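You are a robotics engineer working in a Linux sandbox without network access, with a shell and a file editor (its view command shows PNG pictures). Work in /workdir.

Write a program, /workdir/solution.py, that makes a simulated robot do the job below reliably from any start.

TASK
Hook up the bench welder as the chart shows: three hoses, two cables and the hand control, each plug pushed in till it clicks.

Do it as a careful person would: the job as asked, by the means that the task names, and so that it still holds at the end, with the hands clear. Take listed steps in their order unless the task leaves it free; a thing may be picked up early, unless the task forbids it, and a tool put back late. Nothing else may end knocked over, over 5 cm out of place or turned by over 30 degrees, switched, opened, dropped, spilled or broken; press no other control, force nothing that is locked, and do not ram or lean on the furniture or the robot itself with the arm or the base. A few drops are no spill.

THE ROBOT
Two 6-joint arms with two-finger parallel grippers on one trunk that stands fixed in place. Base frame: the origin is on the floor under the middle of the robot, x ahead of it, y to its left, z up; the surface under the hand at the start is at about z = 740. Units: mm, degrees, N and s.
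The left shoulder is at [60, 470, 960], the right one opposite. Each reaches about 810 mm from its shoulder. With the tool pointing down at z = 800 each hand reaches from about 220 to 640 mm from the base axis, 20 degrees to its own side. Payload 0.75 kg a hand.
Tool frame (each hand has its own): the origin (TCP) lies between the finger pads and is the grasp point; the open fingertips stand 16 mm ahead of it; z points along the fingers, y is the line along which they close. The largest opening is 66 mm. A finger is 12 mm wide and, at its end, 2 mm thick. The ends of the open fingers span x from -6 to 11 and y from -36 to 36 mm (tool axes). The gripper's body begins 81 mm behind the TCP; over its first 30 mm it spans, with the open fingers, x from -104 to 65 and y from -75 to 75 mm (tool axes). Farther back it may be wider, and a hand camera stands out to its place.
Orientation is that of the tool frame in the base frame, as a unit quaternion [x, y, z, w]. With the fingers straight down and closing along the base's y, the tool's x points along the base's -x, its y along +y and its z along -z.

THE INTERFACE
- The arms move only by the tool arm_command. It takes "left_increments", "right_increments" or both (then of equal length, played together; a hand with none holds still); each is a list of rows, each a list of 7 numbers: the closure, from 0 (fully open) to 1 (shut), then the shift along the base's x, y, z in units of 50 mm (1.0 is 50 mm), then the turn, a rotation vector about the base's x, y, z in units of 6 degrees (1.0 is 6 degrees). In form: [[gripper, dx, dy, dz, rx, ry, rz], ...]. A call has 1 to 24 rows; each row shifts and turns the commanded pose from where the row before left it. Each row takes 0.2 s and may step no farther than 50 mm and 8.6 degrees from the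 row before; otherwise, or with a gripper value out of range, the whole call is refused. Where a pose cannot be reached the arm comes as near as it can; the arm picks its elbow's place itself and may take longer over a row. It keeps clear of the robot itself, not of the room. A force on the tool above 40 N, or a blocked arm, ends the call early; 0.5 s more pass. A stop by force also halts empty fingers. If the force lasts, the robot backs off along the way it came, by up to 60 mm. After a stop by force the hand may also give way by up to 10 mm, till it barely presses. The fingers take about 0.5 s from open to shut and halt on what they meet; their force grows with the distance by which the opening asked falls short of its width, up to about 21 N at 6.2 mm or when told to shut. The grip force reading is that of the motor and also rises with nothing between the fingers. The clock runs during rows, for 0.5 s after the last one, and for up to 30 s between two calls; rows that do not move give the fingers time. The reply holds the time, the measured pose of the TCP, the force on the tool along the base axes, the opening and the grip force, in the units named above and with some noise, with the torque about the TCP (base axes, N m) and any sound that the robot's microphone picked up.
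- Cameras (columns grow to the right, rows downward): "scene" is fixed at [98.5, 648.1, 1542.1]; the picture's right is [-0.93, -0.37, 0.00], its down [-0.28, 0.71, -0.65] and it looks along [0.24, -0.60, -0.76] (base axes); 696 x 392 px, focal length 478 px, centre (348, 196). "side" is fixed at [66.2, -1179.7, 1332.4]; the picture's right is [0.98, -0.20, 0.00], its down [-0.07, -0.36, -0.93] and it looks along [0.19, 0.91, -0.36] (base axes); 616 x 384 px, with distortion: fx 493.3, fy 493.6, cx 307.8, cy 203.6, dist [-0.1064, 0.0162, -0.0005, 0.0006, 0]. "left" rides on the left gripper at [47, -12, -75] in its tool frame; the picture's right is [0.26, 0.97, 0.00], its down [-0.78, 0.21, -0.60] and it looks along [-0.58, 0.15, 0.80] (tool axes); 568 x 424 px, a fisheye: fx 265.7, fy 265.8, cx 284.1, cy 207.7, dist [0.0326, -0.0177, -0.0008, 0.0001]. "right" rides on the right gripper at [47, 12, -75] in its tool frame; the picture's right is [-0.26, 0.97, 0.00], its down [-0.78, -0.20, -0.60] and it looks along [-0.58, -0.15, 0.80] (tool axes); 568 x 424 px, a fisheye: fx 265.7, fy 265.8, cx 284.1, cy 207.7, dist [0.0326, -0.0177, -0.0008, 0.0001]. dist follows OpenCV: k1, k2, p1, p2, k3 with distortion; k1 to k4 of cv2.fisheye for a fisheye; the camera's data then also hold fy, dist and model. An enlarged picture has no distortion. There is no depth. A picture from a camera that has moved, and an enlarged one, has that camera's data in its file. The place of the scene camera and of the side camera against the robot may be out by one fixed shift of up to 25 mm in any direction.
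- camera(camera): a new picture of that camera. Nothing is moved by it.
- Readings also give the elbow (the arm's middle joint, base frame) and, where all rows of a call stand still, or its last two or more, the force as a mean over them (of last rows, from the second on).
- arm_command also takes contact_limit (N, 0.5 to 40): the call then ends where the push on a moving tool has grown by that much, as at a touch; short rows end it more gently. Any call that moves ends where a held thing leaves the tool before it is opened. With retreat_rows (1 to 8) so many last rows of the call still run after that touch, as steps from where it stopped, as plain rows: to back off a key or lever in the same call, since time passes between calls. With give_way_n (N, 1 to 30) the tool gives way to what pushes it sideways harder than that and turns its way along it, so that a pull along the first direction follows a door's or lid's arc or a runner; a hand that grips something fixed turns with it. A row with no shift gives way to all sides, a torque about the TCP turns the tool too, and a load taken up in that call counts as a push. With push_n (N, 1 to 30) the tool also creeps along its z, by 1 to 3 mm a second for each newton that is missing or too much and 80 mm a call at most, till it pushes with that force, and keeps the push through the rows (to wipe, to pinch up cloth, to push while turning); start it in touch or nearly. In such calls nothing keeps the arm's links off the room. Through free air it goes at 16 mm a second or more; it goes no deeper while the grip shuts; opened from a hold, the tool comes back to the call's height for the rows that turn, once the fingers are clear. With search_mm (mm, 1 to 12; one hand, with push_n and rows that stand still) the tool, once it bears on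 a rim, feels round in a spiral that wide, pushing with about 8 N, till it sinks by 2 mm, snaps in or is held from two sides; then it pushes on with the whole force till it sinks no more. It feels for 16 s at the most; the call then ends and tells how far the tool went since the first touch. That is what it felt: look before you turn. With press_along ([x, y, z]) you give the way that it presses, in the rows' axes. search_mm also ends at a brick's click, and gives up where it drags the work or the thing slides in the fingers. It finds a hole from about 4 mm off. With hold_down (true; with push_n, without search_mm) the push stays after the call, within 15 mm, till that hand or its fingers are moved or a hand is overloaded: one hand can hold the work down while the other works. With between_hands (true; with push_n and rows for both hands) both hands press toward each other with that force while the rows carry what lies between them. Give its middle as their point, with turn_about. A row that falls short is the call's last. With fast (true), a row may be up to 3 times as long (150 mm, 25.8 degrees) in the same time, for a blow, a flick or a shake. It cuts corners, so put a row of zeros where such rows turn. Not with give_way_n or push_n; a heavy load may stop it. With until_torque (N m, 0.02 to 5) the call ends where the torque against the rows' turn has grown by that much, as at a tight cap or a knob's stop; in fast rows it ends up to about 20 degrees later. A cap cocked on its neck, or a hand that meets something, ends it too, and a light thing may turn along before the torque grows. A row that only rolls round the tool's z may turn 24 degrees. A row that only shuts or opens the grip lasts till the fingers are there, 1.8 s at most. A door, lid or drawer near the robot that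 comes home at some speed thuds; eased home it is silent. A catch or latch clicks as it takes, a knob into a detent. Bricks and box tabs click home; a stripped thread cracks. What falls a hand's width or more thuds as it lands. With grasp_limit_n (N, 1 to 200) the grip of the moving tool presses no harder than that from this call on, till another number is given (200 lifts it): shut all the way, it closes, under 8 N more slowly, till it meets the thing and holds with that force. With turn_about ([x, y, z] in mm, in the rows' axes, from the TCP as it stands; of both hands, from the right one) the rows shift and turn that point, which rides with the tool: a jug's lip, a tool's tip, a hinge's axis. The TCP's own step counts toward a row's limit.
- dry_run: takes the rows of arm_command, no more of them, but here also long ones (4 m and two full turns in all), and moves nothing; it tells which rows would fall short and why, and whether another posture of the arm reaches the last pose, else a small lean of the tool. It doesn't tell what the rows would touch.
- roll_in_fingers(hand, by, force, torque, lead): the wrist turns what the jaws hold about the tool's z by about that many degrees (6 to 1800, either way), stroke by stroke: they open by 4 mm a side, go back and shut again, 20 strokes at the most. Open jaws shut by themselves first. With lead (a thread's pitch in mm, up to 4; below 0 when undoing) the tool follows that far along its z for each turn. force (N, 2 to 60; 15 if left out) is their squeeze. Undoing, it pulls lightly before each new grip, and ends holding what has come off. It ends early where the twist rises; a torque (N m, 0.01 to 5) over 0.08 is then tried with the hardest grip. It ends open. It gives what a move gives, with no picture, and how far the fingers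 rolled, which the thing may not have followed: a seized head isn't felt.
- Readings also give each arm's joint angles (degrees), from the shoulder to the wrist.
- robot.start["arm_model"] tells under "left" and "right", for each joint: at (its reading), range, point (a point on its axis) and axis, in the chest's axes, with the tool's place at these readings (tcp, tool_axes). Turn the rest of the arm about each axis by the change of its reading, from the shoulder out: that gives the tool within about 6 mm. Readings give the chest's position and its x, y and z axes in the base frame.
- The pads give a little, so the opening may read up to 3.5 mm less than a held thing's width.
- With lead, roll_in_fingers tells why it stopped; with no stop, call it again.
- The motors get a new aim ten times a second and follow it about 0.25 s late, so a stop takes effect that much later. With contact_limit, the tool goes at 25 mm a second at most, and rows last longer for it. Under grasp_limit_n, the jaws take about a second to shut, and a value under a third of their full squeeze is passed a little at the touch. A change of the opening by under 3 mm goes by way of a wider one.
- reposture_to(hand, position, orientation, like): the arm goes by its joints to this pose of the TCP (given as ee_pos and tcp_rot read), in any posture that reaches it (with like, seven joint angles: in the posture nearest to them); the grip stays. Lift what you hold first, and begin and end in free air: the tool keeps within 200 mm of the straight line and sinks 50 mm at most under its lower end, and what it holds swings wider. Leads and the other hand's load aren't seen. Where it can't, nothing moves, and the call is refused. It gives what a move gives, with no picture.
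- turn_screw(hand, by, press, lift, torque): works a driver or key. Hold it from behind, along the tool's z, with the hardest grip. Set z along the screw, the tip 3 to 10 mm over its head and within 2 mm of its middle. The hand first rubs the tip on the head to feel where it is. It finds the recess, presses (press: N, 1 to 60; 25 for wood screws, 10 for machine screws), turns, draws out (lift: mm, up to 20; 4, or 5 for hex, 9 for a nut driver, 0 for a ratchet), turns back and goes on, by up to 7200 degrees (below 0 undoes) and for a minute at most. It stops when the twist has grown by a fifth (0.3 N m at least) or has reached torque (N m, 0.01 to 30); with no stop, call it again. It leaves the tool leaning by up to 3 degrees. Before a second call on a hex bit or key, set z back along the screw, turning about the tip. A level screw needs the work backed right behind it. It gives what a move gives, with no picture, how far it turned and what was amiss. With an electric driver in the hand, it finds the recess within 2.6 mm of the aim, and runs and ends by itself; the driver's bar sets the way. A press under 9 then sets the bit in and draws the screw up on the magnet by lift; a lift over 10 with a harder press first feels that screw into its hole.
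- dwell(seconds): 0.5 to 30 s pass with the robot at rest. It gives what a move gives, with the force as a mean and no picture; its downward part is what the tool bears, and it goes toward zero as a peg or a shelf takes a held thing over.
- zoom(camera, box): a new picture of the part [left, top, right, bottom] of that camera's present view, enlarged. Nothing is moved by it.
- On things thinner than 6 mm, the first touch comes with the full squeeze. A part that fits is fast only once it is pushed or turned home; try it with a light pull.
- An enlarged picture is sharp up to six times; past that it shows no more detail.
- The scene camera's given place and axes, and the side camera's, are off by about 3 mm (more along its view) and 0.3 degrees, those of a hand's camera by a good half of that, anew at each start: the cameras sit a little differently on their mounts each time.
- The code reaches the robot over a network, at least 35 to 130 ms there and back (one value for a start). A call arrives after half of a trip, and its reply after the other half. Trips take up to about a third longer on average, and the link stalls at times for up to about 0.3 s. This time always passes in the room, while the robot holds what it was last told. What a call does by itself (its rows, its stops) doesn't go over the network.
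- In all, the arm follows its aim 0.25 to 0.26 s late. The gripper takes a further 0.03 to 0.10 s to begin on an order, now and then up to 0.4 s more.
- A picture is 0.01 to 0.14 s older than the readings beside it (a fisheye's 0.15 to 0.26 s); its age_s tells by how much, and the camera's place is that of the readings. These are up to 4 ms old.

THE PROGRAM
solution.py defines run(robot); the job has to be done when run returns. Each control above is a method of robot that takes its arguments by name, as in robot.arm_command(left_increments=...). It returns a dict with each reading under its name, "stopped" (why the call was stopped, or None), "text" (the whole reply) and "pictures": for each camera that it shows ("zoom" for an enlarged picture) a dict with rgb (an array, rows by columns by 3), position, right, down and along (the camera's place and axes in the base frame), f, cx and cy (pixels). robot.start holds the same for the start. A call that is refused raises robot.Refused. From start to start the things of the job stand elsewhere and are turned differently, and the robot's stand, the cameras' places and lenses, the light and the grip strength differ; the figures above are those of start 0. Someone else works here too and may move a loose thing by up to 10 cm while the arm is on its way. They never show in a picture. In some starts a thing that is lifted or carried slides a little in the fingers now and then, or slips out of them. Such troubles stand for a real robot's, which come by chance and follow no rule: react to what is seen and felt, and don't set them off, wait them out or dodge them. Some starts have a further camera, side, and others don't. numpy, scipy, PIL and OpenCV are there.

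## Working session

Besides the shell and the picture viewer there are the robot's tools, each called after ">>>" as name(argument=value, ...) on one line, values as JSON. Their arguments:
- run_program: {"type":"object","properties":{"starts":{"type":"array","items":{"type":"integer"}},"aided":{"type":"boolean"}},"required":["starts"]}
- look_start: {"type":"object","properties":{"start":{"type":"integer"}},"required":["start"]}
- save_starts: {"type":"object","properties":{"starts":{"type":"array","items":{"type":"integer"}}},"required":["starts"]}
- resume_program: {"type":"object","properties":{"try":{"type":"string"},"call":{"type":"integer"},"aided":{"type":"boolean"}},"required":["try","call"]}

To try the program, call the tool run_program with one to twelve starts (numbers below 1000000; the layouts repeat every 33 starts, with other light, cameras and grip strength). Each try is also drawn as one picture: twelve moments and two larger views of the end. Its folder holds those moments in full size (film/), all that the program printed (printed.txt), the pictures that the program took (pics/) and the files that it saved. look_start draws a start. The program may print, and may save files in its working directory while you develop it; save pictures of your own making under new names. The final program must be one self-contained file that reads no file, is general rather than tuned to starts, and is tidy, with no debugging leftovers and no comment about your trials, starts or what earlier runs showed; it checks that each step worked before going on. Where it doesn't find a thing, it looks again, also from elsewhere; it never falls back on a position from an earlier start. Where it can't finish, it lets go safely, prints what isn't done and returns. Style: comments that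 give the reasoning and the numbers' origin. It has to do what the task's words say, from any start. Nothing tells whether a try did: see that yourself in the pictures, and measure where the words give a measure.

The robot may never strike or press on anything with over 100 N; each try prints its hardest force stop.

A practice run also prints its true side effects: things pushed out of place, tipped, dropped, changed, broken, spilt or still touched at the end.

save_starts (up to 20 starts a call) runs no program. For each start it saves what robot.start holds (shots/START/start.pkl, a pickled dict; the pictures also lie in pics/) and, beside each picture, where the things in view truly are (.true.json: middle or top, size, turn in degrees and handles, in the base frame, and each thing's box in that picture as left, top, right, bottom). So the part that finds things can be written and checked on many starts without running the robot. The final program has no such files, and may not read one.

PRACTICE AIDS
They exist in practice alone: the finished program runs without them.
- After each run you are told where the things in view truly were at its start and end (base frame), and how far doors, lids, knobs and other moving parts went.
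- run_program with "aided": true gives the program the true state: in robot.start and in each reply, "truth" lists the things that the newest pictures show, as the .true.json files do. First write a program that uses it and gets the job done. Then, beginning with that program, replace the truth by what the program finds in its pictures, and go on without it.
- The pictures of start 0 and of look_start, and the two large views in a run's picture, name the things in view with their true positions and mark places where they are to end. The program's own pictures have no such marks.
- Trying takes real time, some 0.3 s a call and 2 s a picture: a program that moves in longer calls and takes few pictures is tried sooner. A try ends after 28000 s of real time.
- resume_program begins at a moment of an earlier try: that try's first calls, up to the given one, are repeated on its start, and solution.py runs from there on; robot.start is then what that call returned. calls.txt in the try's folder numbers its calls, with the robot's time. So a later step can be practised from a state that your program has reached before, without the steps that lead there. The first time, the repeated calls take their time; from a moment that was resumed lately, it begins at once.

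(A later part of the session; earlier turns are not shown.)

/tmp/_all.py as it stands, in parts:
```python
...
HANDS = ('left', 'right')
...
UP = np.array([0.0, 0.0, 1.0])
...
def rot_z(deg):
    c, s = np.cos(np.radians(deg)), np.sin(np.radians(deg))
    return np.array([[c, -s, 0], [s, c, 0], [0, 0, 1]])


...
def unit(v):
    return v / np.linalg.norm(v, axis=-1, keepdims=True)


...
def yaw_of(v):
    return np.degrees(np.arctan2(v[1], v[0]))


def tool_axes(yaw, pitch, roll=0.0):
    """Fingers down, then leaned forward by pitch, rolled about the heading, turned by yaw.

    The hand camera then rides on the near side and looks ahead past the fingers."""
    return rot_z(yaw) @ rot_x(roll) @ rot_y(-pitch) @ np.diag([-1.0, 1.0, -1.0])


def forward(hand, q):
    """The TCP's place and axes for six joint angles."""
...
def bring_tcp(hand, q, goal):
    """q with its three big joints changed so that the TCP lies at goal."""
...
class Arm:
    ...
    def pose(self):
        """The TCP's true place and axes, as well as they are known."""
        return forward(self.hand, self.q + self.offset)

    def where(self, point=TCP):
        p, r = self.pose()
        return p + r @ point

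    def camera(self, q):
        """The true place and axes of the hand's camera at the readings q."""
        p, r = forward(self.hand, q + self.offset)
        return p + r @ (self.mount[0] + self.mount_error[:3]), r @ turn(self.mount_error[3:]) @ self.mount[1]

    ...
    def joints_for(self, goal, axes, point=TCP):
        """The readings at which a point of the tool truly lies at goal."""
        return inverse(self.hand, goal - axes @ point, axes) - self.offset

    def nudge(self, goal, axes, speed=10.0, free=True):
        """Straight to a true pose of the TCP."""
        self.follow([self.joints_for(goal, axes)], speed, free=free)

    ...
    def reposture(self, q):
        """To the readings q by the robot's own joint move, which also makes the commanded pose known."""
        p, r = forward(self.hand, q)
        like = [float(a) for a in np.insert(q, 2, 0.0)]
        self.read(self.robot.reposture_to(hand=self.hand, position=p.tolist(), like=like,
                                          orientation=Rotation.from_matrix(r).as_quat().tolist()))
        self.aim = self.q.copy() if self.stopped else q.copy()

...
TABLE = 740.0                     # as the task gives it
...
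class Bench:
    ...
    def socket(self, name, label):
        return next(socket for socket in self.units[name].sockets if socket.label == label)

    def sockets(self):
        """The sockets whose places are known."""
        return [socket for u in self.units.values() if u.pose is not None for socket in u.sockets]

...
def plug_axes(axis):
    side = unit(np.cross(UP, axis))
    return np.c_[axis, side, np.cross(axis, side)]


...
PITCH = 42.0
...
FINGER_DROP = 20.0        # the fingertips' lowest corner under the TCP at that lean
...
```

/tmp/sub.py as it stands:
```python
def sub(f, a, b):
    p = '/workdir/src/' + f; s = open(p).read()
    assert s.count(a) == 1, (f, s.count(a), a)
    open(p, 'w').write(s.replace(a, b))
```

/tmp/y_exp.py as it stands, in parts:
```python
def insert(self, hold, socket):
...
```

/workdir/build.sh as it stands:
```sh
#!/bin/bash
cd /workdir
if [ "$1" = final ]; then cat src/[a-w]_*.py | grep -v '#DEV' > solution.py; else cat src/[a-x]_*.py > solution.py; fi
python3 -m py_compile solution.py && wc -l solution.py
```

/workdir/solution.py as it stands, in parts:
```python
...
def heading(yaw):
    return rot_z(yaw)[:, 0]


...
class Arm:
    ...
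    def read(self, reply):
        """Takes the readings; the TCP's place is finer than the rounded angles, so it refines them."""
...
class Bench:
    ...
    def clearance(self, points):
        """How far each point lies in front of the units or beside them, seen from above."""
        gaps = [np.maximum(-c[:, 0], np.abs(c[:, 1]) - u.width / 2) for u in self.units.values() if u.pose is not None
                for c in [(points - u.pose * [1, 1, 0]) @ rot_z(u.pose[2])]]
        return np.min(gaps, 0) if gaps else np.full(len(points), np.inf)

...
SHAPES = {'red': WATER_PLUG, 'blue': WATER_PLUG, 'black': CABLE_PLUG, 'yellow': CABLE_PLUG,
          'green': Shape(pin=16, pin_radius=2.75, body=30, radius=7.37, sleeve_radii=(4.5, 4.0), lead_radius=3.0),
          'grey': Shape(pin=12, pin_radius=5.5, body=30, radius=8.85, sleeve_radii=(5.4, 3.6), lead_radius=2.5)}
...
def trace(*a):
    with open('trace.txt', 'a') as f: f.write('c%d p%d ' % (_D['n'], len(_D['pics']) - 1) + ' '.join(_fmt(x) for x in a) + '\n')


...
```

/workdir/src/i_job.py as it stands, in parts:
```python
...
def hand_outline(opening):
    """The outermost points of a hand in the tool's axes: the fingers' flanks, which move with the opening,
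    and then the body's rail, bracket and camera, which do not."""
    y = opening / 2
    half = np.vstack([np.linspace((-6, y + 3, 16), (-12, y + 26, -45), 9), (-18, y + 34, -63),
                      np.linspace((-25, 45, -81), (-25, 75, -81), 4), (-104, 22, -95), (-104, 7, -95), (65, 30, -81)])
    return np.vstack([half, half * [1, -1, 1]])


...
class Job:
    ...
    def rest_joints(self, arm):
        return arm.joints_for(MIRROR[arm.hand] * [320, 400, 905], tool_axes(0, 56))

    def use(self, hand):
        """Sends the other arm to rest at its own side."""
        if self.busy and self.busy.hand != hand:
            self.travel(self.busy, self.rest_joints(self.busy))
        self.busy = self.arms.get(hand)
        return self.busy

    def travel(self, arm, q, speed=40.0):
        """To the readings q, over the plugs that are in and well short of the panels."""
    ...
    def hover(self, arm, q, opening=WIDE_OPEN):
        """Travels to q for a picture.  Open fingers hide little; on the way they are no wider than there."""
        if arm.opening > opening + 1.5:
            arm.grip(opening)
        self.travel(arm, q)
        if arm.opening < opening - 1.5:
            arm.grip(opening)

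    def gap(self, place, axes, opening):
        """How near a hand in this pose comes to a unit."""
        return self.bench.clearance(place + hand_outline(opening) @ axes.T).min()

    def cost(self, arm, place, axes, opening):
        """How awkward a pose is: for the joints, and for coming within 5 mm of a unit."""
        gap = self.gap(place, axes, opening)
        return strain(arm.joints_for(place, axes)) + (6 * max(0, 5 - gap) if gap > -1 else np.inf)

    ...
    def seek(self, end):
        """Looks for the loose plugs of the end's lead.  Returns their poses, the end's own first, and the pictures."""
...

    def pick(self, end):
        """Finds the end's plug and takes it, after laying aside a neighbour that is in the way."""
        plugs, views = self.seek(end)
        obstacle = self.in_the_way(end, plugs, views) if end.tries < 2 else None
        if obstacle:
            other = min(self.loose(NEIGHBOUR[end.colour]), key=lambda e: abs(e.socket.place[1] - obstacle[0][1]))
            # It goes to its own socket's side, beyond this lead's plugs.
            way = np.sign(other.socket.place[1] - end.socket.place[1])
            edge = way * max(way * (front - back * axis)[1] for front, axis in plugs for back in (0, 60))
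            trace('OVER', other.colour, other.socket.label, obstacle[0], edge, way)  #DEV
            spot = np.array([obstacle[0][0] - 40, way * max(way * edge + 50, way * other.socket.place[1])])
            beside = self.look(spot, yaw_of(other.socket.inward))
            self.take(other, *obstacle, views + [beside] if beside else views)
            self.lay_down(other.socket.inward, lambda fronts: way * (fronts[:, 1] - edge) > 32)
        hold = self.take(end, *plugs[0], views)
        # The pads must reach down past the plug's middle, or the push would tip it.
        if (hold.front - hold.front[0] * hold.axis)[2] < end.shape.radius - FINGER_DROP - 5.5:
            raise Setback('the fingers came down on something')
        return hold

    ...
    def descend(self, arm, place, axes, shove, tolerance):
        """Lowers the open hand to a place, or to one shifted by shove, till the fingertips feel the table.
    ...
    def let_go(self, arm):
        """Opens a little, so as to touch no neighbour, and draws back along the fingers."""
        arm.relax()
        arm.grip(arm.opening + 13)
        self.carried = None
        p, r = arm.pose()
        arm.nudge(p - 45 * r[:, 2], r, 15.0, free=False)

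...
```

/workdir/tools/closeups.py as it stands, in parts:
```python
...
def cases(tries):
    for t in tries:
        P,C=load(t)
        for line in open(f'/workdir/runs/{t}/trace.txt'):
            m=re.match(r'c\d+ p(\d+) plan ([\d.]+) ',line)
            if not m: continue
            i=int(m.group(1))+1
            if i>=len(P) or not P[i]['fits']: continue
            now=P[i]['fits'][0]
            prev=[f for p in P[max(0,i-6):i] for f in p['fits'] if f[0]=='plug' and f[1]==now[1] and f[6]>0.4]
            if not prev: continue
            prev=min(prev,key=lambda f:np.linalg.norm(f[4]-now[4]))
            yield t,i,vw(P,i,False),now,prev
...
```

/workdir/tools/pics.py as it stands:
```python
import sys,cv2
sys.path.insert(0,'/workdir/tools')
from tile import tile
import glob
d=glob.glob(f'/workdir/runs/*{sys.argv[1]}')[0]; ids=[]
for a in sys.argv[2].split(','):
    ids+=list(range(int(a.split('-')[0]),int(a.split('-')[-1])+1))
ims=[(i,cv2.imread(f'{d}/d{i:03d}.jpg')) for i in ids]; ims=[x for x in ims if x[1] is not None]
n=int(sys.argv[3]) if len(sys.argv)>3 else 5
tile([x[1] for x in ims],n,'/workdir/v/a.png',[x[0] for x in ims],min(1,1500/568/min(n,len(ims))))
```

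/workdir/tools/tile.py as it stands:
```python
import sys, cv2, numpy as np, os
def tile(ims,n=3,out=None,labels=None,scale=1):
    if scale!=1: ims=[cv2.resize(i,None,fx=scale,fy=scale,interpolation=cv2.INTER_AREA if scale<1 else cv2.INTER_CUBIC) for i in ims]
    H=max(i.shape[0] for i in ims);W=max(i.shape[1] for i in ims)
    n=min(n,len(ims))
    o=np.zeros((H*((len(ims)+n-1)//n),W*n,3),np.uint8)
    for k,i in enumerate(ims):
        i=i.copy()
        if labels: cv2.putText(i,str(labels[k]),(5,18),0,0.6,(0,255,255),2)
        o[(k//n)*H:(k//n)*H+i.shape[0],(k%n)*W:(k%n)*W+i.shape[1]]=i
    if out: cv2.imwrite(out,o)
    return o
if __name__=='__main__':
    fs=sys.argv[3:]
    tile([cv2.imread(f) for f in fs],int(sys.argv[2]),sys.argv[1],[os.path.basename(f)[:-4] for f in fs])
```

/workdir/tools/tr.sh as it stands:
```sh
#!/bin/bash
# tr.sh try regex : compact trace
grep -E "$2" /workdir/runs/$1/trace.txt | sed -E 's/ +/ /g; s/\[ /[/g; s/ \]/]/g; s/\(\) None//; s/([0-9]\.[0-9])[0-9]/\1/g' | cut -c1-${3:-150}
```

View /workdir/v/a.png

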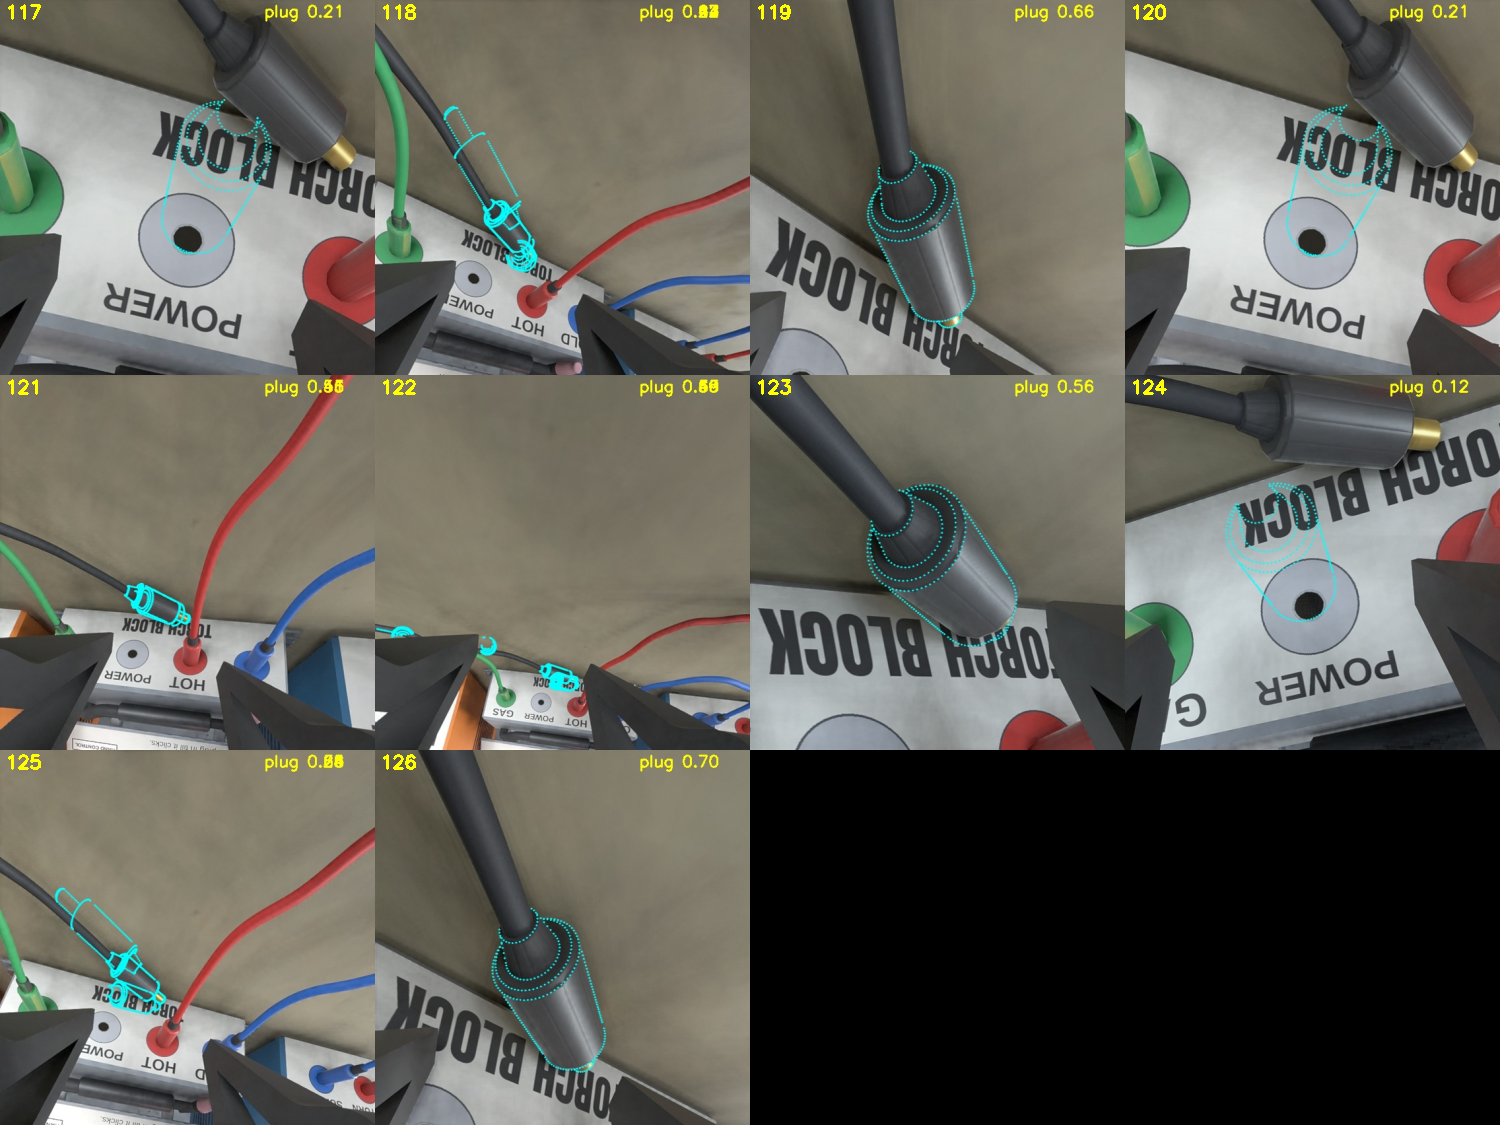

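```bash
cd /workdir; cat > tools/t17.py <<'E'
import glob,re,sys,pickle,numpy as np
sys.path.insert(0,'.')
import solution as S
num=r'-?\d+\.?\d*(?:e-?\d+)?'
for f in sorted(glob.glob('runs/03[0-9]_*/trace.txt')+glob.glob('runs/04*/trace.txt')):
    L=open(f).read().splitlines(); B=S.Bench([]); plan=''
    for i,l in enumerate(L):
        if ' bench ' in l:
            v=list(map(float,re.findall(num,l[l.index('['):]))); U=np.array(v[:12]).reshape(4,3)
            for u,p in zip(B.units.values(),U): u.pose=p
        if '=====' in l: tr=l.split()[6]
        if ' plan ' in l: plan=' '.join(l.split()[3:])
        if ' close ' in l:
            v=list(map(float,re.findall(num,l[l.index('['):]))); col=l.split()[3]
            if v[5]<0.4: continue
            tip=np.array(v[:3])+S.SHAPES[col].pin*S.heading(v[3]); c=B.clearance(tip[None])[0]
            nxt=next((x for x in L[i+1:] if 'SETBACK' in x or 'snap' in x or 'lay down' in x),'')
            if c<14 and abs(v[3])>22 and not ('045_' in f and int(tr)>1): print(f.split('/')[1],l.split()[1],col,'try',tr,np.round(v[:2]),'yaw %.0f clear %.0f'%(v[3],c),'|',plan,'|',' '.join(nxt.split()[2:9])[:34])
E
python3 tools/t17.py
```

```text
031_start12 p37 red try 0 [446. 188.] yaw -33 clear 2 | 0.00 left 0 | EVENT snap None
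031_start12 p43 red try 1 [438. 517.] yaw -26 clear -5 | 16.19 left 0 | SETBACK the plug lies badly in the
031_start47 p59 black try 0 [503.  23.] yaw 43 clear 1 | 84.16 right -16 | SETBACK the fingers came down on s
031_start47 p71 black try 1 [ 496. -168.] yaw 37 clear 3 | 11.71 right 0 | EVENT snap None
031_start47 p77 black try 2 [487. -84.] yaw -35 clear 13 | 29.66 left 0 | SETBACK the fingers came down on s
033_start18 p57 green try 1 [474. -72.] yaw -31 clear 2 | 8.62 right 0 | EVENT snap None
033_start23 p52 green try 0 [ 479. -146.] yaw -24 clear 3 | 0.00 right 0 | EVENT snap None
034_start27 p40 green try 0 [525.   1.] yaw -24 clear 6 | 0.00 left 0 | EVENT snap None
034_start28 p40 green try 0 [517. -50.] yaw -23 clear 0 | 25.85 left 0 | EVENT snap None
035_start102 p24 blue try 1 [522. 337.] yaw -25 clear 12 | 5.74 left 0 | EVENT snap None
035_start105 p33 blue try 0 [501. 171.] yaw -44 clear 2 | 70.66 left 32 | SETBACK the fingers do not hold th
035_start105 p36 blue try 1 [501. 166.] yaw -46 clear 2 | 64.00 left 32 | EVENT snap None
035_start111 p30 red try 0 [451. 166.] yaw -49 clear 2 | 68.98 left 24 | EVENT snap None
035_start113 p47 black try 0 [501.  71.] yaw 46 clear 2 | 63.37 left -24 | EVENT snap None
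036_start138 p21 blue try 0 [500. 169.] yaw -44 clear 2 | 24.21 left 0 | SETBACK the fingers came down on s
036_start138 p24 blue try 1 [500. 169.] yaw -45 clear 2 | 19.33 left 0 | EVENT snap None
037_start144 p31 red try 0 [451. 165.] yaw -49 clear 0 | 28.28 left 0 0 | SETBACK the arm was stopped
037_start144 p34 red try 1 [449. 167.] yaw -48 clear 2 | 17.41 left 0 3 | SETBACK the arm was stopped
037_start144 p37 red try 2 [450. 166.] yaw -48 clear 2 | 86.84 left 32 0 | SETBACK the fingers do not hold th
037_start144 p40 red try 3 [448. 154.] yaw -41 clear 2 | 3.07 left 0 6 | EVENT snap None
037_start177 p33 red try 0 [448. 187.] yaw -32 clear 1 | 0.00 left 0 0 | EVENT snap None
037_start210 p39 red try 1 [439. 515.] yaw -22 clear -5 | 0.00 left 0 3 | EVENT snap None
037_start243 p39 red try 1 [437. 513.] yaw -24 clear -5 | 0.00 left 0 3 | EVENT snap None
037_start276 p33 red try 0 [447. 187.] yaw -33 clear 2 | 0.00 left 0 0 | EVENT snap None
037_start303 p21 blue try 0 [501. 170.] yaw -43 clear 2 | 18.13 left 0 0 | SETBACK the fingers came down on s
037_start303 p24 blue try 1 [501. 170.] yaw -44 clear 2 | 7.43 left 0 3 | EVENT snap None
037_start309 p40 red try 0 [446. 185.] yaw -33 clear 1 | 0.00 left 0 0 | EVENT snap None
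037_start309 p46 red try 1 [437. 516.] yaw -24 clear -4 | 0.00 left 0 3 | EVENT snap None
038_start144 p46 red try 1 [448. 171.] yaw -48 clear 3 | 24.76 left 8 3 | EVENT snap None
038_start303 p21 blue try 0 [500. 166.] yaw -46 clear 3 | 36.37 left 8 0 | SETBACK the fingers do not hold th
038_start303 p24 blue try 1 [498. 168.] yaw -46 clear 5 | 21.72 left 0 3 | EVENT snap None
038_start319 p45 red try 1 [502. 103.] yaw -45 clear 2 | 47.87 left 16 3 | EVENT snap None
039_start342 p33 red try 0 [447. 186.] yaw -34 clear 2 | 0.00 left 0 0 | EVENT snap None
039_start342 p39 red try 1 [438. 516.] yaw -25 clear -5 | 0.00 left 0 3 | EVENT snap None
039_start344 p49 black try 0 [500.  71.] yaw 45 clear 2 | 61.91 left -24 0 | EVENT snap None
039_start375 p30 red try 0 [449. 164.] yaw -49 clear 3 | 37.80 left 8 0 | EVENT snap None
040_start333 p24 blue try 1 [510. 332.] yaw -28 clear 5 | 19.20 left 0 3 | EVENT snap None
040_start336 p21 blue try 0 [501. 170.] yaw -44 clear 2 | 43.61 left 8 0 | SETBACK the hand came down on some
040_start336 p24 blue try 1 [501. 171.] yaw -46 clear 3 | 31.99 left 8 3 | SETBACK the fingers came down on s
040_start336 p27 blue try 2 [502. 159.] yaw -50 clear 3 | 80.88 left 32 0 | EVENT snap None
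040_start339 p46 green try 0 [412.  55.] yaw 33 clear -1 | 6.50 left 0 0 | EVENT snap None
040_start369 p25 blue try 0 [501. 168.] yaw -44 clear 2 | 25.90 left 0 0 | SETBACK the hand came down on some
040_start369 p28 blue try 1 [501. 168.] yaw -44 clear 2 | 26.18 left 0 3 | EVENT snap None
041_start347 p19 blue try 0 [554. 217.] yaw -24 clear 2 | 32.41 left 16 0 | EVENT snap None
041_start353 p40 green try 0 [ 469. -158.] yaw -31 clear 12 | 0.00 right 0 0 | EVENT snap None
041_start357 p39 green try 0 [526.   4.] yaw -24 clear 6 | 0.00 left 0 0 | EVENT snap None
042_start358 p40 green try 0 [517. -44.] yaw -23 clear -1 | 22.83 left 0 0 | EVENT snap None
042_start399 p24 blue try 1 [515. 329.] yaw -28 clear 4 | 19.20 left 0 3 | EVENT snap None
042_start402 p21 blue try 0 [502. 171.] yaw -43 clear 2 | 25.72 left 0 0 | SETBACK the hand came down on some
042_start402 p24 blue try 1 [502. 172.] yaw -43 clear 3 | 8.28 left 0 3 | EVENT snap None
042_start410 p53 black try 0 [500.  27.] yaw 44 clear 2 | 73.84 right -8 0 | SETBACK the plug is no longer wher
042_start410 p74 black try 2 [493.  11.] yaw 27 clear 7 | 38.24 right 0 0 | SETBACK the hand came down on some
043_start336 p21 blue try 0 [501. 170.] yaw -43 clear 2 | 44.48 left 8 0 | SETBACK the hand came down on some
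043_start336 p24 blue try 1 [501. 171.] yaw -46 clear 3 | 32.38 left 8 3 | SETBACK the arm was stopped
043_start336 p29 blue try 2 [502. 153.] yaw -50 clear 2 | 81.05 left 32 0 | EVENT snap None
043_start410 p68 black try 1 [499.  43.] yaw 45 clear 4 | 45.63 right -8 3 | SETBACK the hand came down on some
043_start410 p77 black try 2 [500.  34.] yaw 41 clear 2 | 42.62 right -8 0 | SETBACK the hand came down on some
043_start410 p87 black try 3 [498.  35.] yaw 41 clear 4 | 38.15 right 0 6 | SETBACK the hand came down on some
043_start410 p126 black try 4 [498.  34.] yaw 41 clear 4 | 41.06 right 0 0 | SETBACK the hand came down on some
043_start410 p142 black try 5 [499.  35.] yaw 41 clear 3 | 39.93 right 0 3 | SETBACK the hand came down on some
043_start410 p152 black try 6 [499.  35.] yaw 42 clear 4 | 38.15 right 0 0 | SETBACK the hand came down on some
043_start410 p179 black try 7 [499.  36.] yaw 41 clear 3 | 31.38 right 0 6 | SETBACK the hand came down on some
043_start410 p195 black try 8 [499.  33.] yaw 41 clear 3 | 52.64 right -8 0 | SETBACK the hand came down on some
043_start410 p205 black try 9 [500.  35.] yaw 41 clear 2 | 39.67 right 0 3 | SETBACK the hand came down on some
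043_start435 p25 blue try 0 [501. 170.] yaw -44 clear 2 | 30.04 left 0 0 | SETBACK the hand came down on some
043_start435 p28 blue try 1 [501. 170.] yaw -45 clear 2 | 22.24 left 0 3 | EVENT snap None
043_start476 p55 black try 0 [498.  27.] yaw 43 clear 2 | 114.18 right -32 0 | SETBACK the hand came down on some
043_start509 p75 black try 1 [499.  26.] yaw 46 clear 4 | 42.02 right -8 3 | SETBACK the hand came down on some
043_start509 p81 black try 3 [498.  20.] yaw 43 clear 3 | 44.27 right -8 6 | SETBACK the hand came down on some
043_start509 p123 black try 5 [498.   6.] yaw 35 clear 2 | 36.94 right -8 3 | SETBACK the hand came down on some
044_start336 p22 blue try 0 [501. 169.] yaw -44 clear 2 | 33.35 left 0 0 | SETBACK the hand came down on some
044_start336 p25 blue try 1 [501. 169.] yaw -46 clear 2 | 31.86 left 8 3 | EVENT snap None
045_start468 p21 blue try 0 [499. 170.] yaw -43 clear 2 | 32.24 left 0 0 | SETBACK the hand came down on some
045_start468 p24 blue try 1 [499. 170.] yaw -45 clear 2 | 29.08 left 0 3 | EVENT snap None
045_start476 p47 black try 0 [498.  62.] yaw 47 clear 4 | 74.49 right -8 0 | SETBACK the hand came down on some
045_start476 p56 black try 1 [500.  72.] yaw 61 clear 5 | 76.97 right -24 39.00 | SETBACK the hand came down on some
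045_start501 p21 blue try 0 [501. 171.] yaw -44 clear 1 | 54.66 left 8 0 | SETBACK the fingers came down on s
045_start501 p26 blue try 1 [498. 189.] yaw -29 clear 2 | 12.45 left 0 3 | EVENT snap None
045_start509 p64 black try 1 [501.  55.] yaw 61 clear 5 | 77.70 right -24 39.00 | SETBACK the hand came down on some
045_start575 p61 black try 0 [496.  56.] yaw 50 clear 5 | 77.97 right -8 0 | SETBACK the hand came down on some
045_start575 p70 black try 1 [498.  63.] yaw 62 clear 6 | 81.33 right -24 39.00 | SETBACK the hand came down on some
045_start608 p47 black try 0 [500.  80.] yaw 46 clear 2 | 66.43 left -16 0 | EVENT snap None
045_start641 p51 black try 0 [500.  66.] yaw 44 clear 4 | 69.92 right -8 0 | EVENT snap None
```

```bash
cd /workdir; cp -r src /tmp/src_before_rake; cd /tmp; cat > /tmp/p1.py <<'E'
from sub import sub
sub('i_job.py', '''    half = np.vstack([np.linspace((-6, y + 3, 16), (-12, y + 26, -45), 9), (-18, y + 34, -63),
                      np.linspace((-25, 45, -81), (-25, 75, -81), 4), (-104, 22, -95), (-104, 7, -95), (65, 30, -81)])
''', '''    half = np.vstack([np.linspace((-6, y + 3, 16), (-12, y + 26, -45), 9), (-18, y + 34, -63),
                      np.linspace((10.5, y + 3, 16), (18, y + 26, -45), 9),
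                      np.linspace((-25, 45, -81), (-25, 75, -81), 4), (-104, 22, -95), (-104, 7, -95), (65, 30, -81)])
''')
sub('i_job.py', '''        """How near a hand in this pose comes to a unit."""
        return self.bench.clearance(place + hand_outline(opening) @ axes.T).min()
''', '''        """How near a hand in this pose comes to a unit or, on its way down, to a plug that is in."""
        points = place + hand_outline(opening) @ axes.T
        gaps = [self.bench.clearance(points)]
        for end in (end for lead in self.leads.values() for end in lead if end.clicked):
            inward, aside, up = ((points - end.socket.place) @ rot_z(end.socket.unit.pose[2])).T
            gaps.append(np.maximum(-inward - end.shape.tail, np.maximum(np.abs(aside), up) - end.shape.radius))
        return np.min(gaps)
''')
sub('i_job.py', 'for the joints, and for coming within 5 mm of a unit."""', 'for the joints, and for coming within 5 mm of a unit or a plug."""')
sub('i_job.py', '''        """Finds the end's plug and takes it, after laying aside a neighbour that is in the way."""
        plugs, views = self.seek(end)
''', '''        """Finds the end's plug and takes it, after laying aside a neighbour that is in the way."""
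        plugs, views = self.seek(end)
        if self.rake(end, *plugs[0]):
            plugs, views = self.seek(end)
''')
sub('i_job.py', '''    def pick(self, end):
''', '''    def rake(self, end, front, axis):
        """Draws back a plug that lies askew with its pin at a panel, and tells whether it did.

        Beyond 55 degrees there is no room for a finger between the two, and from about 25 on a grip may jam there.
        So the shut fingers come down 18 mm beyond the start of the lead and draw that 45 mm towards the robot."""
        pin = front + end.shape.pin * axis
        inward = min(self.bench.sockets(), key=lambda socket: np.linalg.norm(socket.place - pin)).inward
        askew = yaw_of(axis @ plug_axes(inward))
        if self.bench.clearance(pin[None])[0] > 12 or not max(25, 55 - 7 * end.tries) < abs(askew) < 90:
            return False
        across, options = yaw_of(axis) - 90 * np.sign(askew), []
        for behind in (0, 10, 20):
            place = front - (end.shape.tail + behind) * heading(yaw_of(axis)) + 18 * heading(across)
            place[2] = TABLE + FINGER_DROP
            for yaw in yaw_of(inward) + np.arange(-30, 31, 10):
                axes = tool_axes(yaw, PITCH)
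                for arm in self.arms.values():
                    cost = max(self.cost(arm, stop, axes, 0) for stop in (place, place - 63 * heading(yaw)))
                    options.append((cost + behind + 0.5 * abs(yaw - across), arm.hand, place, yaw))
        cost, hand, place, yaw = min(options, key=lambda option: option[0])
        trace('RAKE', cost, hand, place, yaw, front, askew)  #DEV
        if np.isinf(cost):
            return False
        arm, axes = self.use(hand), tool_axes(yaw, PITCH)
        self.hover(arm, arm.joints_for(place + 35 * UP, axes), 0)
        self.descend(arm, place, axes, np.zeros(3), end.shape.radius)
        arm.nudge(place - 63 * heading(yaw) + UP, axes, 5.0, free=False)
        trace('   raked', arm.where() - place, arm.force)  #DEV
        end.seen = front - 20 * heading(yaw)
        self.let_go(arm)
        return True

    def pick(self, end):
''')
E
python3 /tmp/p1.py; cd /workdir; ./build.sh; ls /workdir/tools; grep -n "resume" -r /workdir/tools | head; sed -n 1,5p runs/045_start476/calls.txt; sed -n 212,216p runs/045_start476/calls.txt | cut -c1-160
```

```text
1700 solution.py
ba0.py
ba1.py
calls.py
chart.py
closeups.py
crop.py
data.py
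kin.py
kin2.py
lib.py
logv.py
mkexp.py
mont.py
pics.py
prof.py
rings0.py
showlog.py
stiff.py
stiff2.py
t1.py
t10.py
t11.py
t12.py
t13.py
t14.py
t15.py
t16.py
t17.py
t18.py
t2.py
t3.py
t4.py
t5.py
t6.py
t7.py
t8.py
t9.py
t_ring.py
tau.py
tau2.py
tile.py
tr.sh
x_exp.py
1 2.0 s arm_command
2 5.2 s reposture_to
3 7.7 s arm_command
4 10.8 s reposture_to
5 13.7 s arm_command
212 373.5 s arm_command
213 375.5 s arm_command
214 375.6 s zoom
215 379.7 s arm_command
216 383.2 s arm_command
```

```bash
cd /workdir; cat > tools/mkresume.py <<'E'
"""Writes src/x_resume.py: a practice hook that restores the program's knowledge at a call of an earlier try."""
import re,sys,numpy as np
num=r'-?\d+\.?\d*(?:e-?\d+)?'
t,call=sys.argv[1],int(sys.argv[2]); stop=sys.argv[3].split(',') if len(sys.argv)>3 else []
done=[];tries={}
for l in open(f'runs/{t}/trace.txt'):
    if not re.match(r'c\d+ ',l) or int(l.split()[0][1:])>call: continue
    if ' bench ' in l: v=list(map(float,re.findall(num,l[l.index('['):])))
    if ' inspect ' in l and 'DONE' in l: done.append(cur)
    if '=====' in l:
        cur=(l.split()[3],float(re.findall(num,l[l.index('['):])[1])); tries[cur]=int(l.split()[6])
open('src/x_resume.py','w').write(f'''

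_V=np.array({v}); _DONE={done}; _TRIES={tries}; _SKIP={stop}
_init=Job.__init__
def _init2(self,robot):
    start=dict(robot.start); start['pictures']={{h:robot.camera(camera=h)['pictures'][h] for h in HANDS}}; start['heard']=None
    robot.start=start
    _init(self,robot)
    for c in _SKIP: del self.leads[c]
def _survey(self):
    for u,p in zip(self.bench.units.values(),_V[:12].reshape(4,3)): u.pose=p.copy()
    for a,p in zip(self.arms.values(),_V[12:].reshape(2,12)): a.offset[:]=p[:6]; a.mount_error[:]=p[6:]
    for a in self.arms.values():
        a.reposture(bring_tcp(a.hand,a.q,forward(a.hand,a.q)[0]+[-15,0,25])); self.travel(a,self.rest_joints(a))
    for lead in self.leads.values():
        for e in lead:
            for (c,y),n in _TRIES.items():
                if c==e.colour and abs(y-e.socket.place[1])<3:
                    e.tries=n; e.done=e.clicked=(c,y) in _DONE
    trace('bench', [(u.pose) for u in self.bench.units.values()], [(a.offset, a.mount_error) for a in self.arms.values()])
Job.__init__=_init2; Job.survey=_survey
''')
print(done,tries)
E
python3 tools/mkresume.py 045_start476 262 yellow,grey; ./build.sh
```

```text
[('blue', 290.79), ('blue', 160.76), ('red', 352.78), ('red', 100.76), ('green', -19.24), ('green', -131.86), ('black', -189.86)] {('blue', 290.79): 0, ('blue', 160.76): 0, ('red', 352.78): 0, ('red', 100.76): 0, ('green', -19.24): 0, ('green', -131.86): 0, ('black', 40.76): 1, ('black', -189.86): 0}
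1721 solution.py
```

>>> resume_program(try="045_start476", call=262)

```text
start 476: the program ran to its end; ended at 1346 s after 328 calls; force stops 2, the hardest at 40 N; side effects: none; picture: runs/046_start476/film.png
truly, at the start (base frame, mm): blue hose middle [345.0, 208.0, 746.0]; blue plug middle [431.0, 267.0, 748.0], turned -93.0 degrees; blue plug middle [419.0, 141.0, 748.0], turned -91.0 degrees; red hose middle [358.0, 208.0, 744.0]; red plug middle [471.0, 339.0, 748.0], turned -85.0 degrees; red plug middle [484.0, 89.0, 748.0], turned -89.0 degrees; green hose middle [285.0, -37.0, 747.0]; green plug middle [376.0, -7.0, 748.0], turned -108.0 degrees; green plug middle [342.0, -113.0, 747.0], turned -107.0 degrees; black cable middle [330.0, -72.0, 747.0]; black plug middle [455.0, 34.0, 751.0], turned -95.0 degrees; black plug middle [438.0, -197.0, 751.0], turned -95.0 degrees; yellow cable middle [339.0, -355.0, 745.0]; yellow plug middle [441.0, -322.0, 751.0], turned -112.0 degrees; yellow plug middle [389.0, -450.0, 751.0], turned -112.0 degrees; grey lead middle [319.0, -266.0, 745.0]
truly, at the end (base frame, mm): blue hose middle [428.0, 231.0, 791.0]; blue plug middle [508.0, 295.0, 795.0], turned -90.0 degrees; blue plug middle [507.0, 165.0, 795.0], turned -90.0 degrees; red hose middle [395.0, 228.0, 765.0]; red plug middle [508.0, 357.0, 795.0], turned -90.0 degrees; red plug middle [505.0, 105.0, 795.0], turned -89.0 degrees; green hose middle [432.0, -68.0, 781.0]; green plug middle [507.0, -15.0, 795.0], turned -91.0 degrees; green plug middle [508.0, -128.0, 795.0], turned -91.0 degrees; black cable middle [409.0, -79.0, 777.0]; black plug middle [496.0, 108.0, 751.0], turned -39.0 degrees; black plug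 middle [503.0, -187.0, 795.0], turned -89.0 degrees; yellow cable middle [339.0, -355.0, 745.0]; yellow plug middle [441.0, -322.0, 751.0], turned -112.0 degrees; yellow plug middle [389.0, -450.0, 751.0], turned -112.0 degrees; grey lead middle [319.0, -268.0, 745.0]
Not done: the black plug is not in the torch block's POWER socket: the arm was stopped.
```

```bash
cd /workdir; tools/tr.sh 046_start476 '.' 200 | grep -v ' plug black' | head -90
```

```text
c6 p-1 bench ([516.1 321.7 -0.6] [513.7 70.7 -0.4] [511.0 -218.8 -0.4] [507.9 -443.4 -0.2]) (([0.8 0.5 -0.0 -2.2 0.0 4.8] [-2.9 -1.2 1.8 0.0 0.1 0.0]) ([0.2 0.3 -0.2 -2.5 3.2 -1.8] [1.4 1.3 -0.9 -0.0 
c6 p-1 ===== black POWER try 1 [513.4 40.7 795.]
c9 p0 inspect black POWER [-8.2 0.4 -3.0] 0.1 hole [0.1 1.2 -0.7] empty True OPEN
c11 p1 RAKE 57.8 left [495.4 8.2 760.] -10.4 [509.6 80.1 747.3] 65.0
c14 p1 down 18 [-2.4 -2.5 18.3]
c15 p1 down 7.5 [-0.3 -2.4 9.7]
c16 p1 down -1.5 [1.1 -0.3 0.3]
c16 p1 touch [1.1 -0.3 0.3] [-8.9 11.6 7.1]
c18 p1 raked [-58.8 14.6 -4.2] [7.8 -9.9 -7.6]
c24 p2 plan inf left -32 3
c24 p2 plan inf left -32 39.0
c24 p2 plan inf left -32 49.0
c24 p2 plan inf left -32 59.0
c24 p2 SETBACK the plug lies out of reach
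c24 p2 ===== black POWER try 2 [513.4 40.7 795.]
c26 p3 inspect black POWER [-8.5 0.4 -2.7] 0.1 hole [0.0 1.2 -0.7] empty True OPEN
c32 p6 RAKE 24.7 left [487.3 18.1 760.] -20.4 [507.1 88.7 747.8] 60.5
c35 p6 down 18 [-0.9 -0.7 18.8]
c36 p6 down 7.5 [-1.4 -0.2 5.9]
c37 p6 down -1.5 [-1.3 -0.7 -1.7]
c37 p6 touch [-1.3 -0.7 -1.7] [-4.4 6.4 5.6]
c39 p6 raked [-57.8 21.5 0.8] [7. -8.9 -6.6]
c49 p9 plan inf left -32 0
c49 p9 plan inf left -32 39.0
c49 p9 plan inf left -32 49.0
c49 p9 plan inf left -32 59.0
c49 p9 SETBACK the plug lies out of reach
c49 p9 ===== black POWER try 3 [513.4 40.7 795.]
c51 p10 inspect black POWER [-9.7 0.4 -2.3] 0.2 hole [0.2 1.1 -0.7] empty True OPEN
c57 p13 RAKE 29.5 left [489.3 30.3 760.] -10.4 [508.7 100.9 747.4] 60.8
c60 p13 down 18 [-1.4 0.3 17.3]
c61 p13 down 7.5 [-1.7 0.0 6.6]
c62 p13 down -1.5 [-0.8 -1.4 -1.3]
c62 p13 touch [-0.8 -1.4 -1.3] [-7.1 8.1 4.6]
c64 p13 raked [-59.6 11.1 2.2] [6. -9.2 -7.4]
c70 p14 plan inf left -32 6
c70 p14 plan 79.5 left -32 39.0
c73 p15 close black [502.9 107.8 749.9] 61.1 -0.4 support 0.6
c74 p15 down 18 [-0.0 -2.7 18.1]
c75 p15 down 7.5 [0.7 -2.7 11.1]
c76 p15 down -1.5 [1.2 -3.7 6.8]
c76 p15 touch [1.2 -3.7 6.8] [-6.8 8.1 13.4]
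c78 p15 shut [1.4 -6.6 10.5] [0.4 -0.9 0.7] 0.0 [56. 0. -19.1]
c78 p15 SETBACK the fingers do not hold the plug
c85 p16 inspect black MINUS [1.0 -0.2 -0.7] 0.7 hole [-1.5 -1.1 -1.1] empty False DONE
c87 p17 inspect green GAS [-2.4 0.0 0.1] 0.7 hole [-1.4 -1.3 -1.2] empty False DONE
c89 p18 inspect green GAS [-1.7 0.1 -0.3] 0.7 hole [-1.9 -0.8 -1.0] empty False DONE
c91 p19 inspect black POWER [-10. -0.5 -1.8] 0.1 hole [-2.6 -0.8 -1.2] empty True OPEN
c95 p20 inspect red HOT [-1.8 0.3 -0.4] 0.5 hole [0.9 0.9 -0.9] empty False DONE
c97 p21 inspect blue COLD [-1.8 0.2 -0.1] 0.6 hole [0.5 1.1 -1.1] empty False DONE
c99 p22 inspect blue SUPPLY [0.5 0.0 -0.0] 0.6 hole [1.0 0.7 -1.2] empty False DONE
c101 p23 inspect red RETURN [0.9 0.5 -1.1] 0.6 hole [0.8 0.6 -1.3] empty False DONE
c101 p23 ===== black POWER try 4 [513.4 40.7 795.]
c103 p24 inspect black POWER [-8.3 -0.5 -2.9] 0.1 hole [0.2 1.0 -0.7] empty True OPEN
c105 p25 RAKE 28.4 left [490.7 41.2 760.] -10.4 [507.3 112.5 747.5] 63.1
c108 p25 down 18 [-3.2 1.3 14.6]
c109 p25 down 7.5 [-1.3 -2.3 8.4]
c110 p25 down -1.5 [0.1 -1.4 -0.8]
c110 p25 touch [0.1 -1.4 -0.8] [-6.1 5.6 5.3]
c112 p25 raked [-60.0 11.8 1.8] [6.6 -9.5 -8.4]
c118 p26 plan inf left -32 0
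c118 p26 plan 95.1 left -32 39.0
c121 p27 close black [503.7 117.1 749.3] 62.5 -0.7 support 0.6
c122 p27 down 18 [-0.9 0.2 16.7]
c123 p27 down 7.5 [0.6 -0.4 9.5]
c124 p27 down -1.5 [0.3 0.1 -1.5]
c124 p27 touch [0.3 0.1 -1.5] [-7.8 12.9 4.1]
c126 p27 shut [1.2 0.8 -0.5] [1.8 -3.4 -0.5] 6.2 [52.2 0. -10.0]
c127 p27 lay down [503.7 117.1 749.3] [449.3 61.8 750.8] [121.5 122.0 139.6]
c132 p27 SETBACK the plug lies too near a unit
c135 p27 ===== black POWER try 5 [513.4 40.7 795.]
c138 p28 inspect black POWER [-8.9 0.6 -2.3] 0.1 hole [0.1 1.3 -0.5] empty True OPEN
c144 p31 RAKE 13.6 left [490.1 48.9 760.] -10.4 [507.1 100.3 746.9] 52.6
c147 p31 down 18 [-0.4 -2.2 19.]
c148 p31 down 7.5 [-1.3 -0.3 7.9]
c149 p31 down -1.5 [-0.4 -0.7 -1.7]
c149 p31 touch [-0.4 -0.7 -1.7] [-4.4 5.2 4.4]
c151 p31 raked [-61.5 11.6 4.3] [6.6 -8.7 -7.6]
c163 p35 plan inf left -32 3
c163 p35 plan inf left -32 39.0
c163 p35 plan inf left -32 49.0
c163 p35 plan inf left -32 59.0
c163 p35 SETBACK the plug lies out of reach
c163 p35 ===== black POWER try 6 [513.4 40.7 795.]
c165 p36 inspect black POWER [-8.4 0.6 -2.7] 0.2 hole [0.1 1.1 -0.7] empty True OPEN
c167 p37 RAKE 8.3 left [484.9 56.4 760.] -20.4 [501.4 107.9 750.7] 53.3
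c170 p37 down 18 [-2.7 1.6 16.6]
c171 p37 down 7.5 [-1.7 0.4 5.7]
c172 p37 down -1.5 [-0.3 0.7 -1.5]
c172 p37 touch [-0.3 0.7 -1.5] [-3.7 4.5 5.2]
```

```bash
cd /workdir; python3 tools/pics.py 046_start476 0-3,6,9,13-15,26-28,31,35 4; ls runs/046_start476/film; tools/tr.sh 046_start476 '.' 200 | grep -v ' plug black' | grep -E 'EVENT|SETBACK|====' | tail -22
```

```text
00_0s.png
01_36s.png
02_87s.png
03_130s.png
04_193s.png
05_302s.png
06_439s.png
07_696s.png
08_814s.png
09_957s.png
10_1199s.png
11_1346s.png
c6 p-1 ===== black POWER try 1 [513.4 40.7 795.]
c24 p2 SETBACK the plug lies out of reach
c24 p2 ===== black POWER try 2 [513.4 40.7 795.]
c49 p9 SETBACK the plug lies out of reach
c49 p9 ===== black POWER try 3 [513.4 40.7 795.]
c78 p15 SETBACK the fingers do not hold the plug
c101 p23 ===== black POWER try 4 [513.4 40.7 795.]
c132 p27 SETBACK the plug lies too near a unit
c135 p27 ===== black POWER try 5 [513.4 40.7 795.]
c163 p35 SETBACK the plug lies out of reach
c163 p35 ===== black POWER try 6 [513.4 40.7 795.]
c188 p39 SETBACK the fingers do not hold the plug
c210 p47 ===== black POWER try 7 [513.4 40.7 795.]
c235 p51 SETBACK the fingers do not hold the plug
c238 p51 ===== black POWER try 8 [513.4 40.7 795.]
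c269 p55 SETBACK the plug lies too near a unit
c272 p55 ===== black POWER try 9 [513.4 40.7 795.]
c300 p59 EVENT None stopped in row 4 (left hand): the force on the tool passed its limit at 40 N (the readings are from after the stop); the commanded pose is now the measured one
c300 p59 SETBACK the arm was stopped
c303 p59 EVENT None stopped in row 4 (left hand): the force on the tool passed its limit at 40 N (the readings are from after the stop); the commanded pose is now the measured one
c303 p59 SETBACK in recovery the arm was stopped
```

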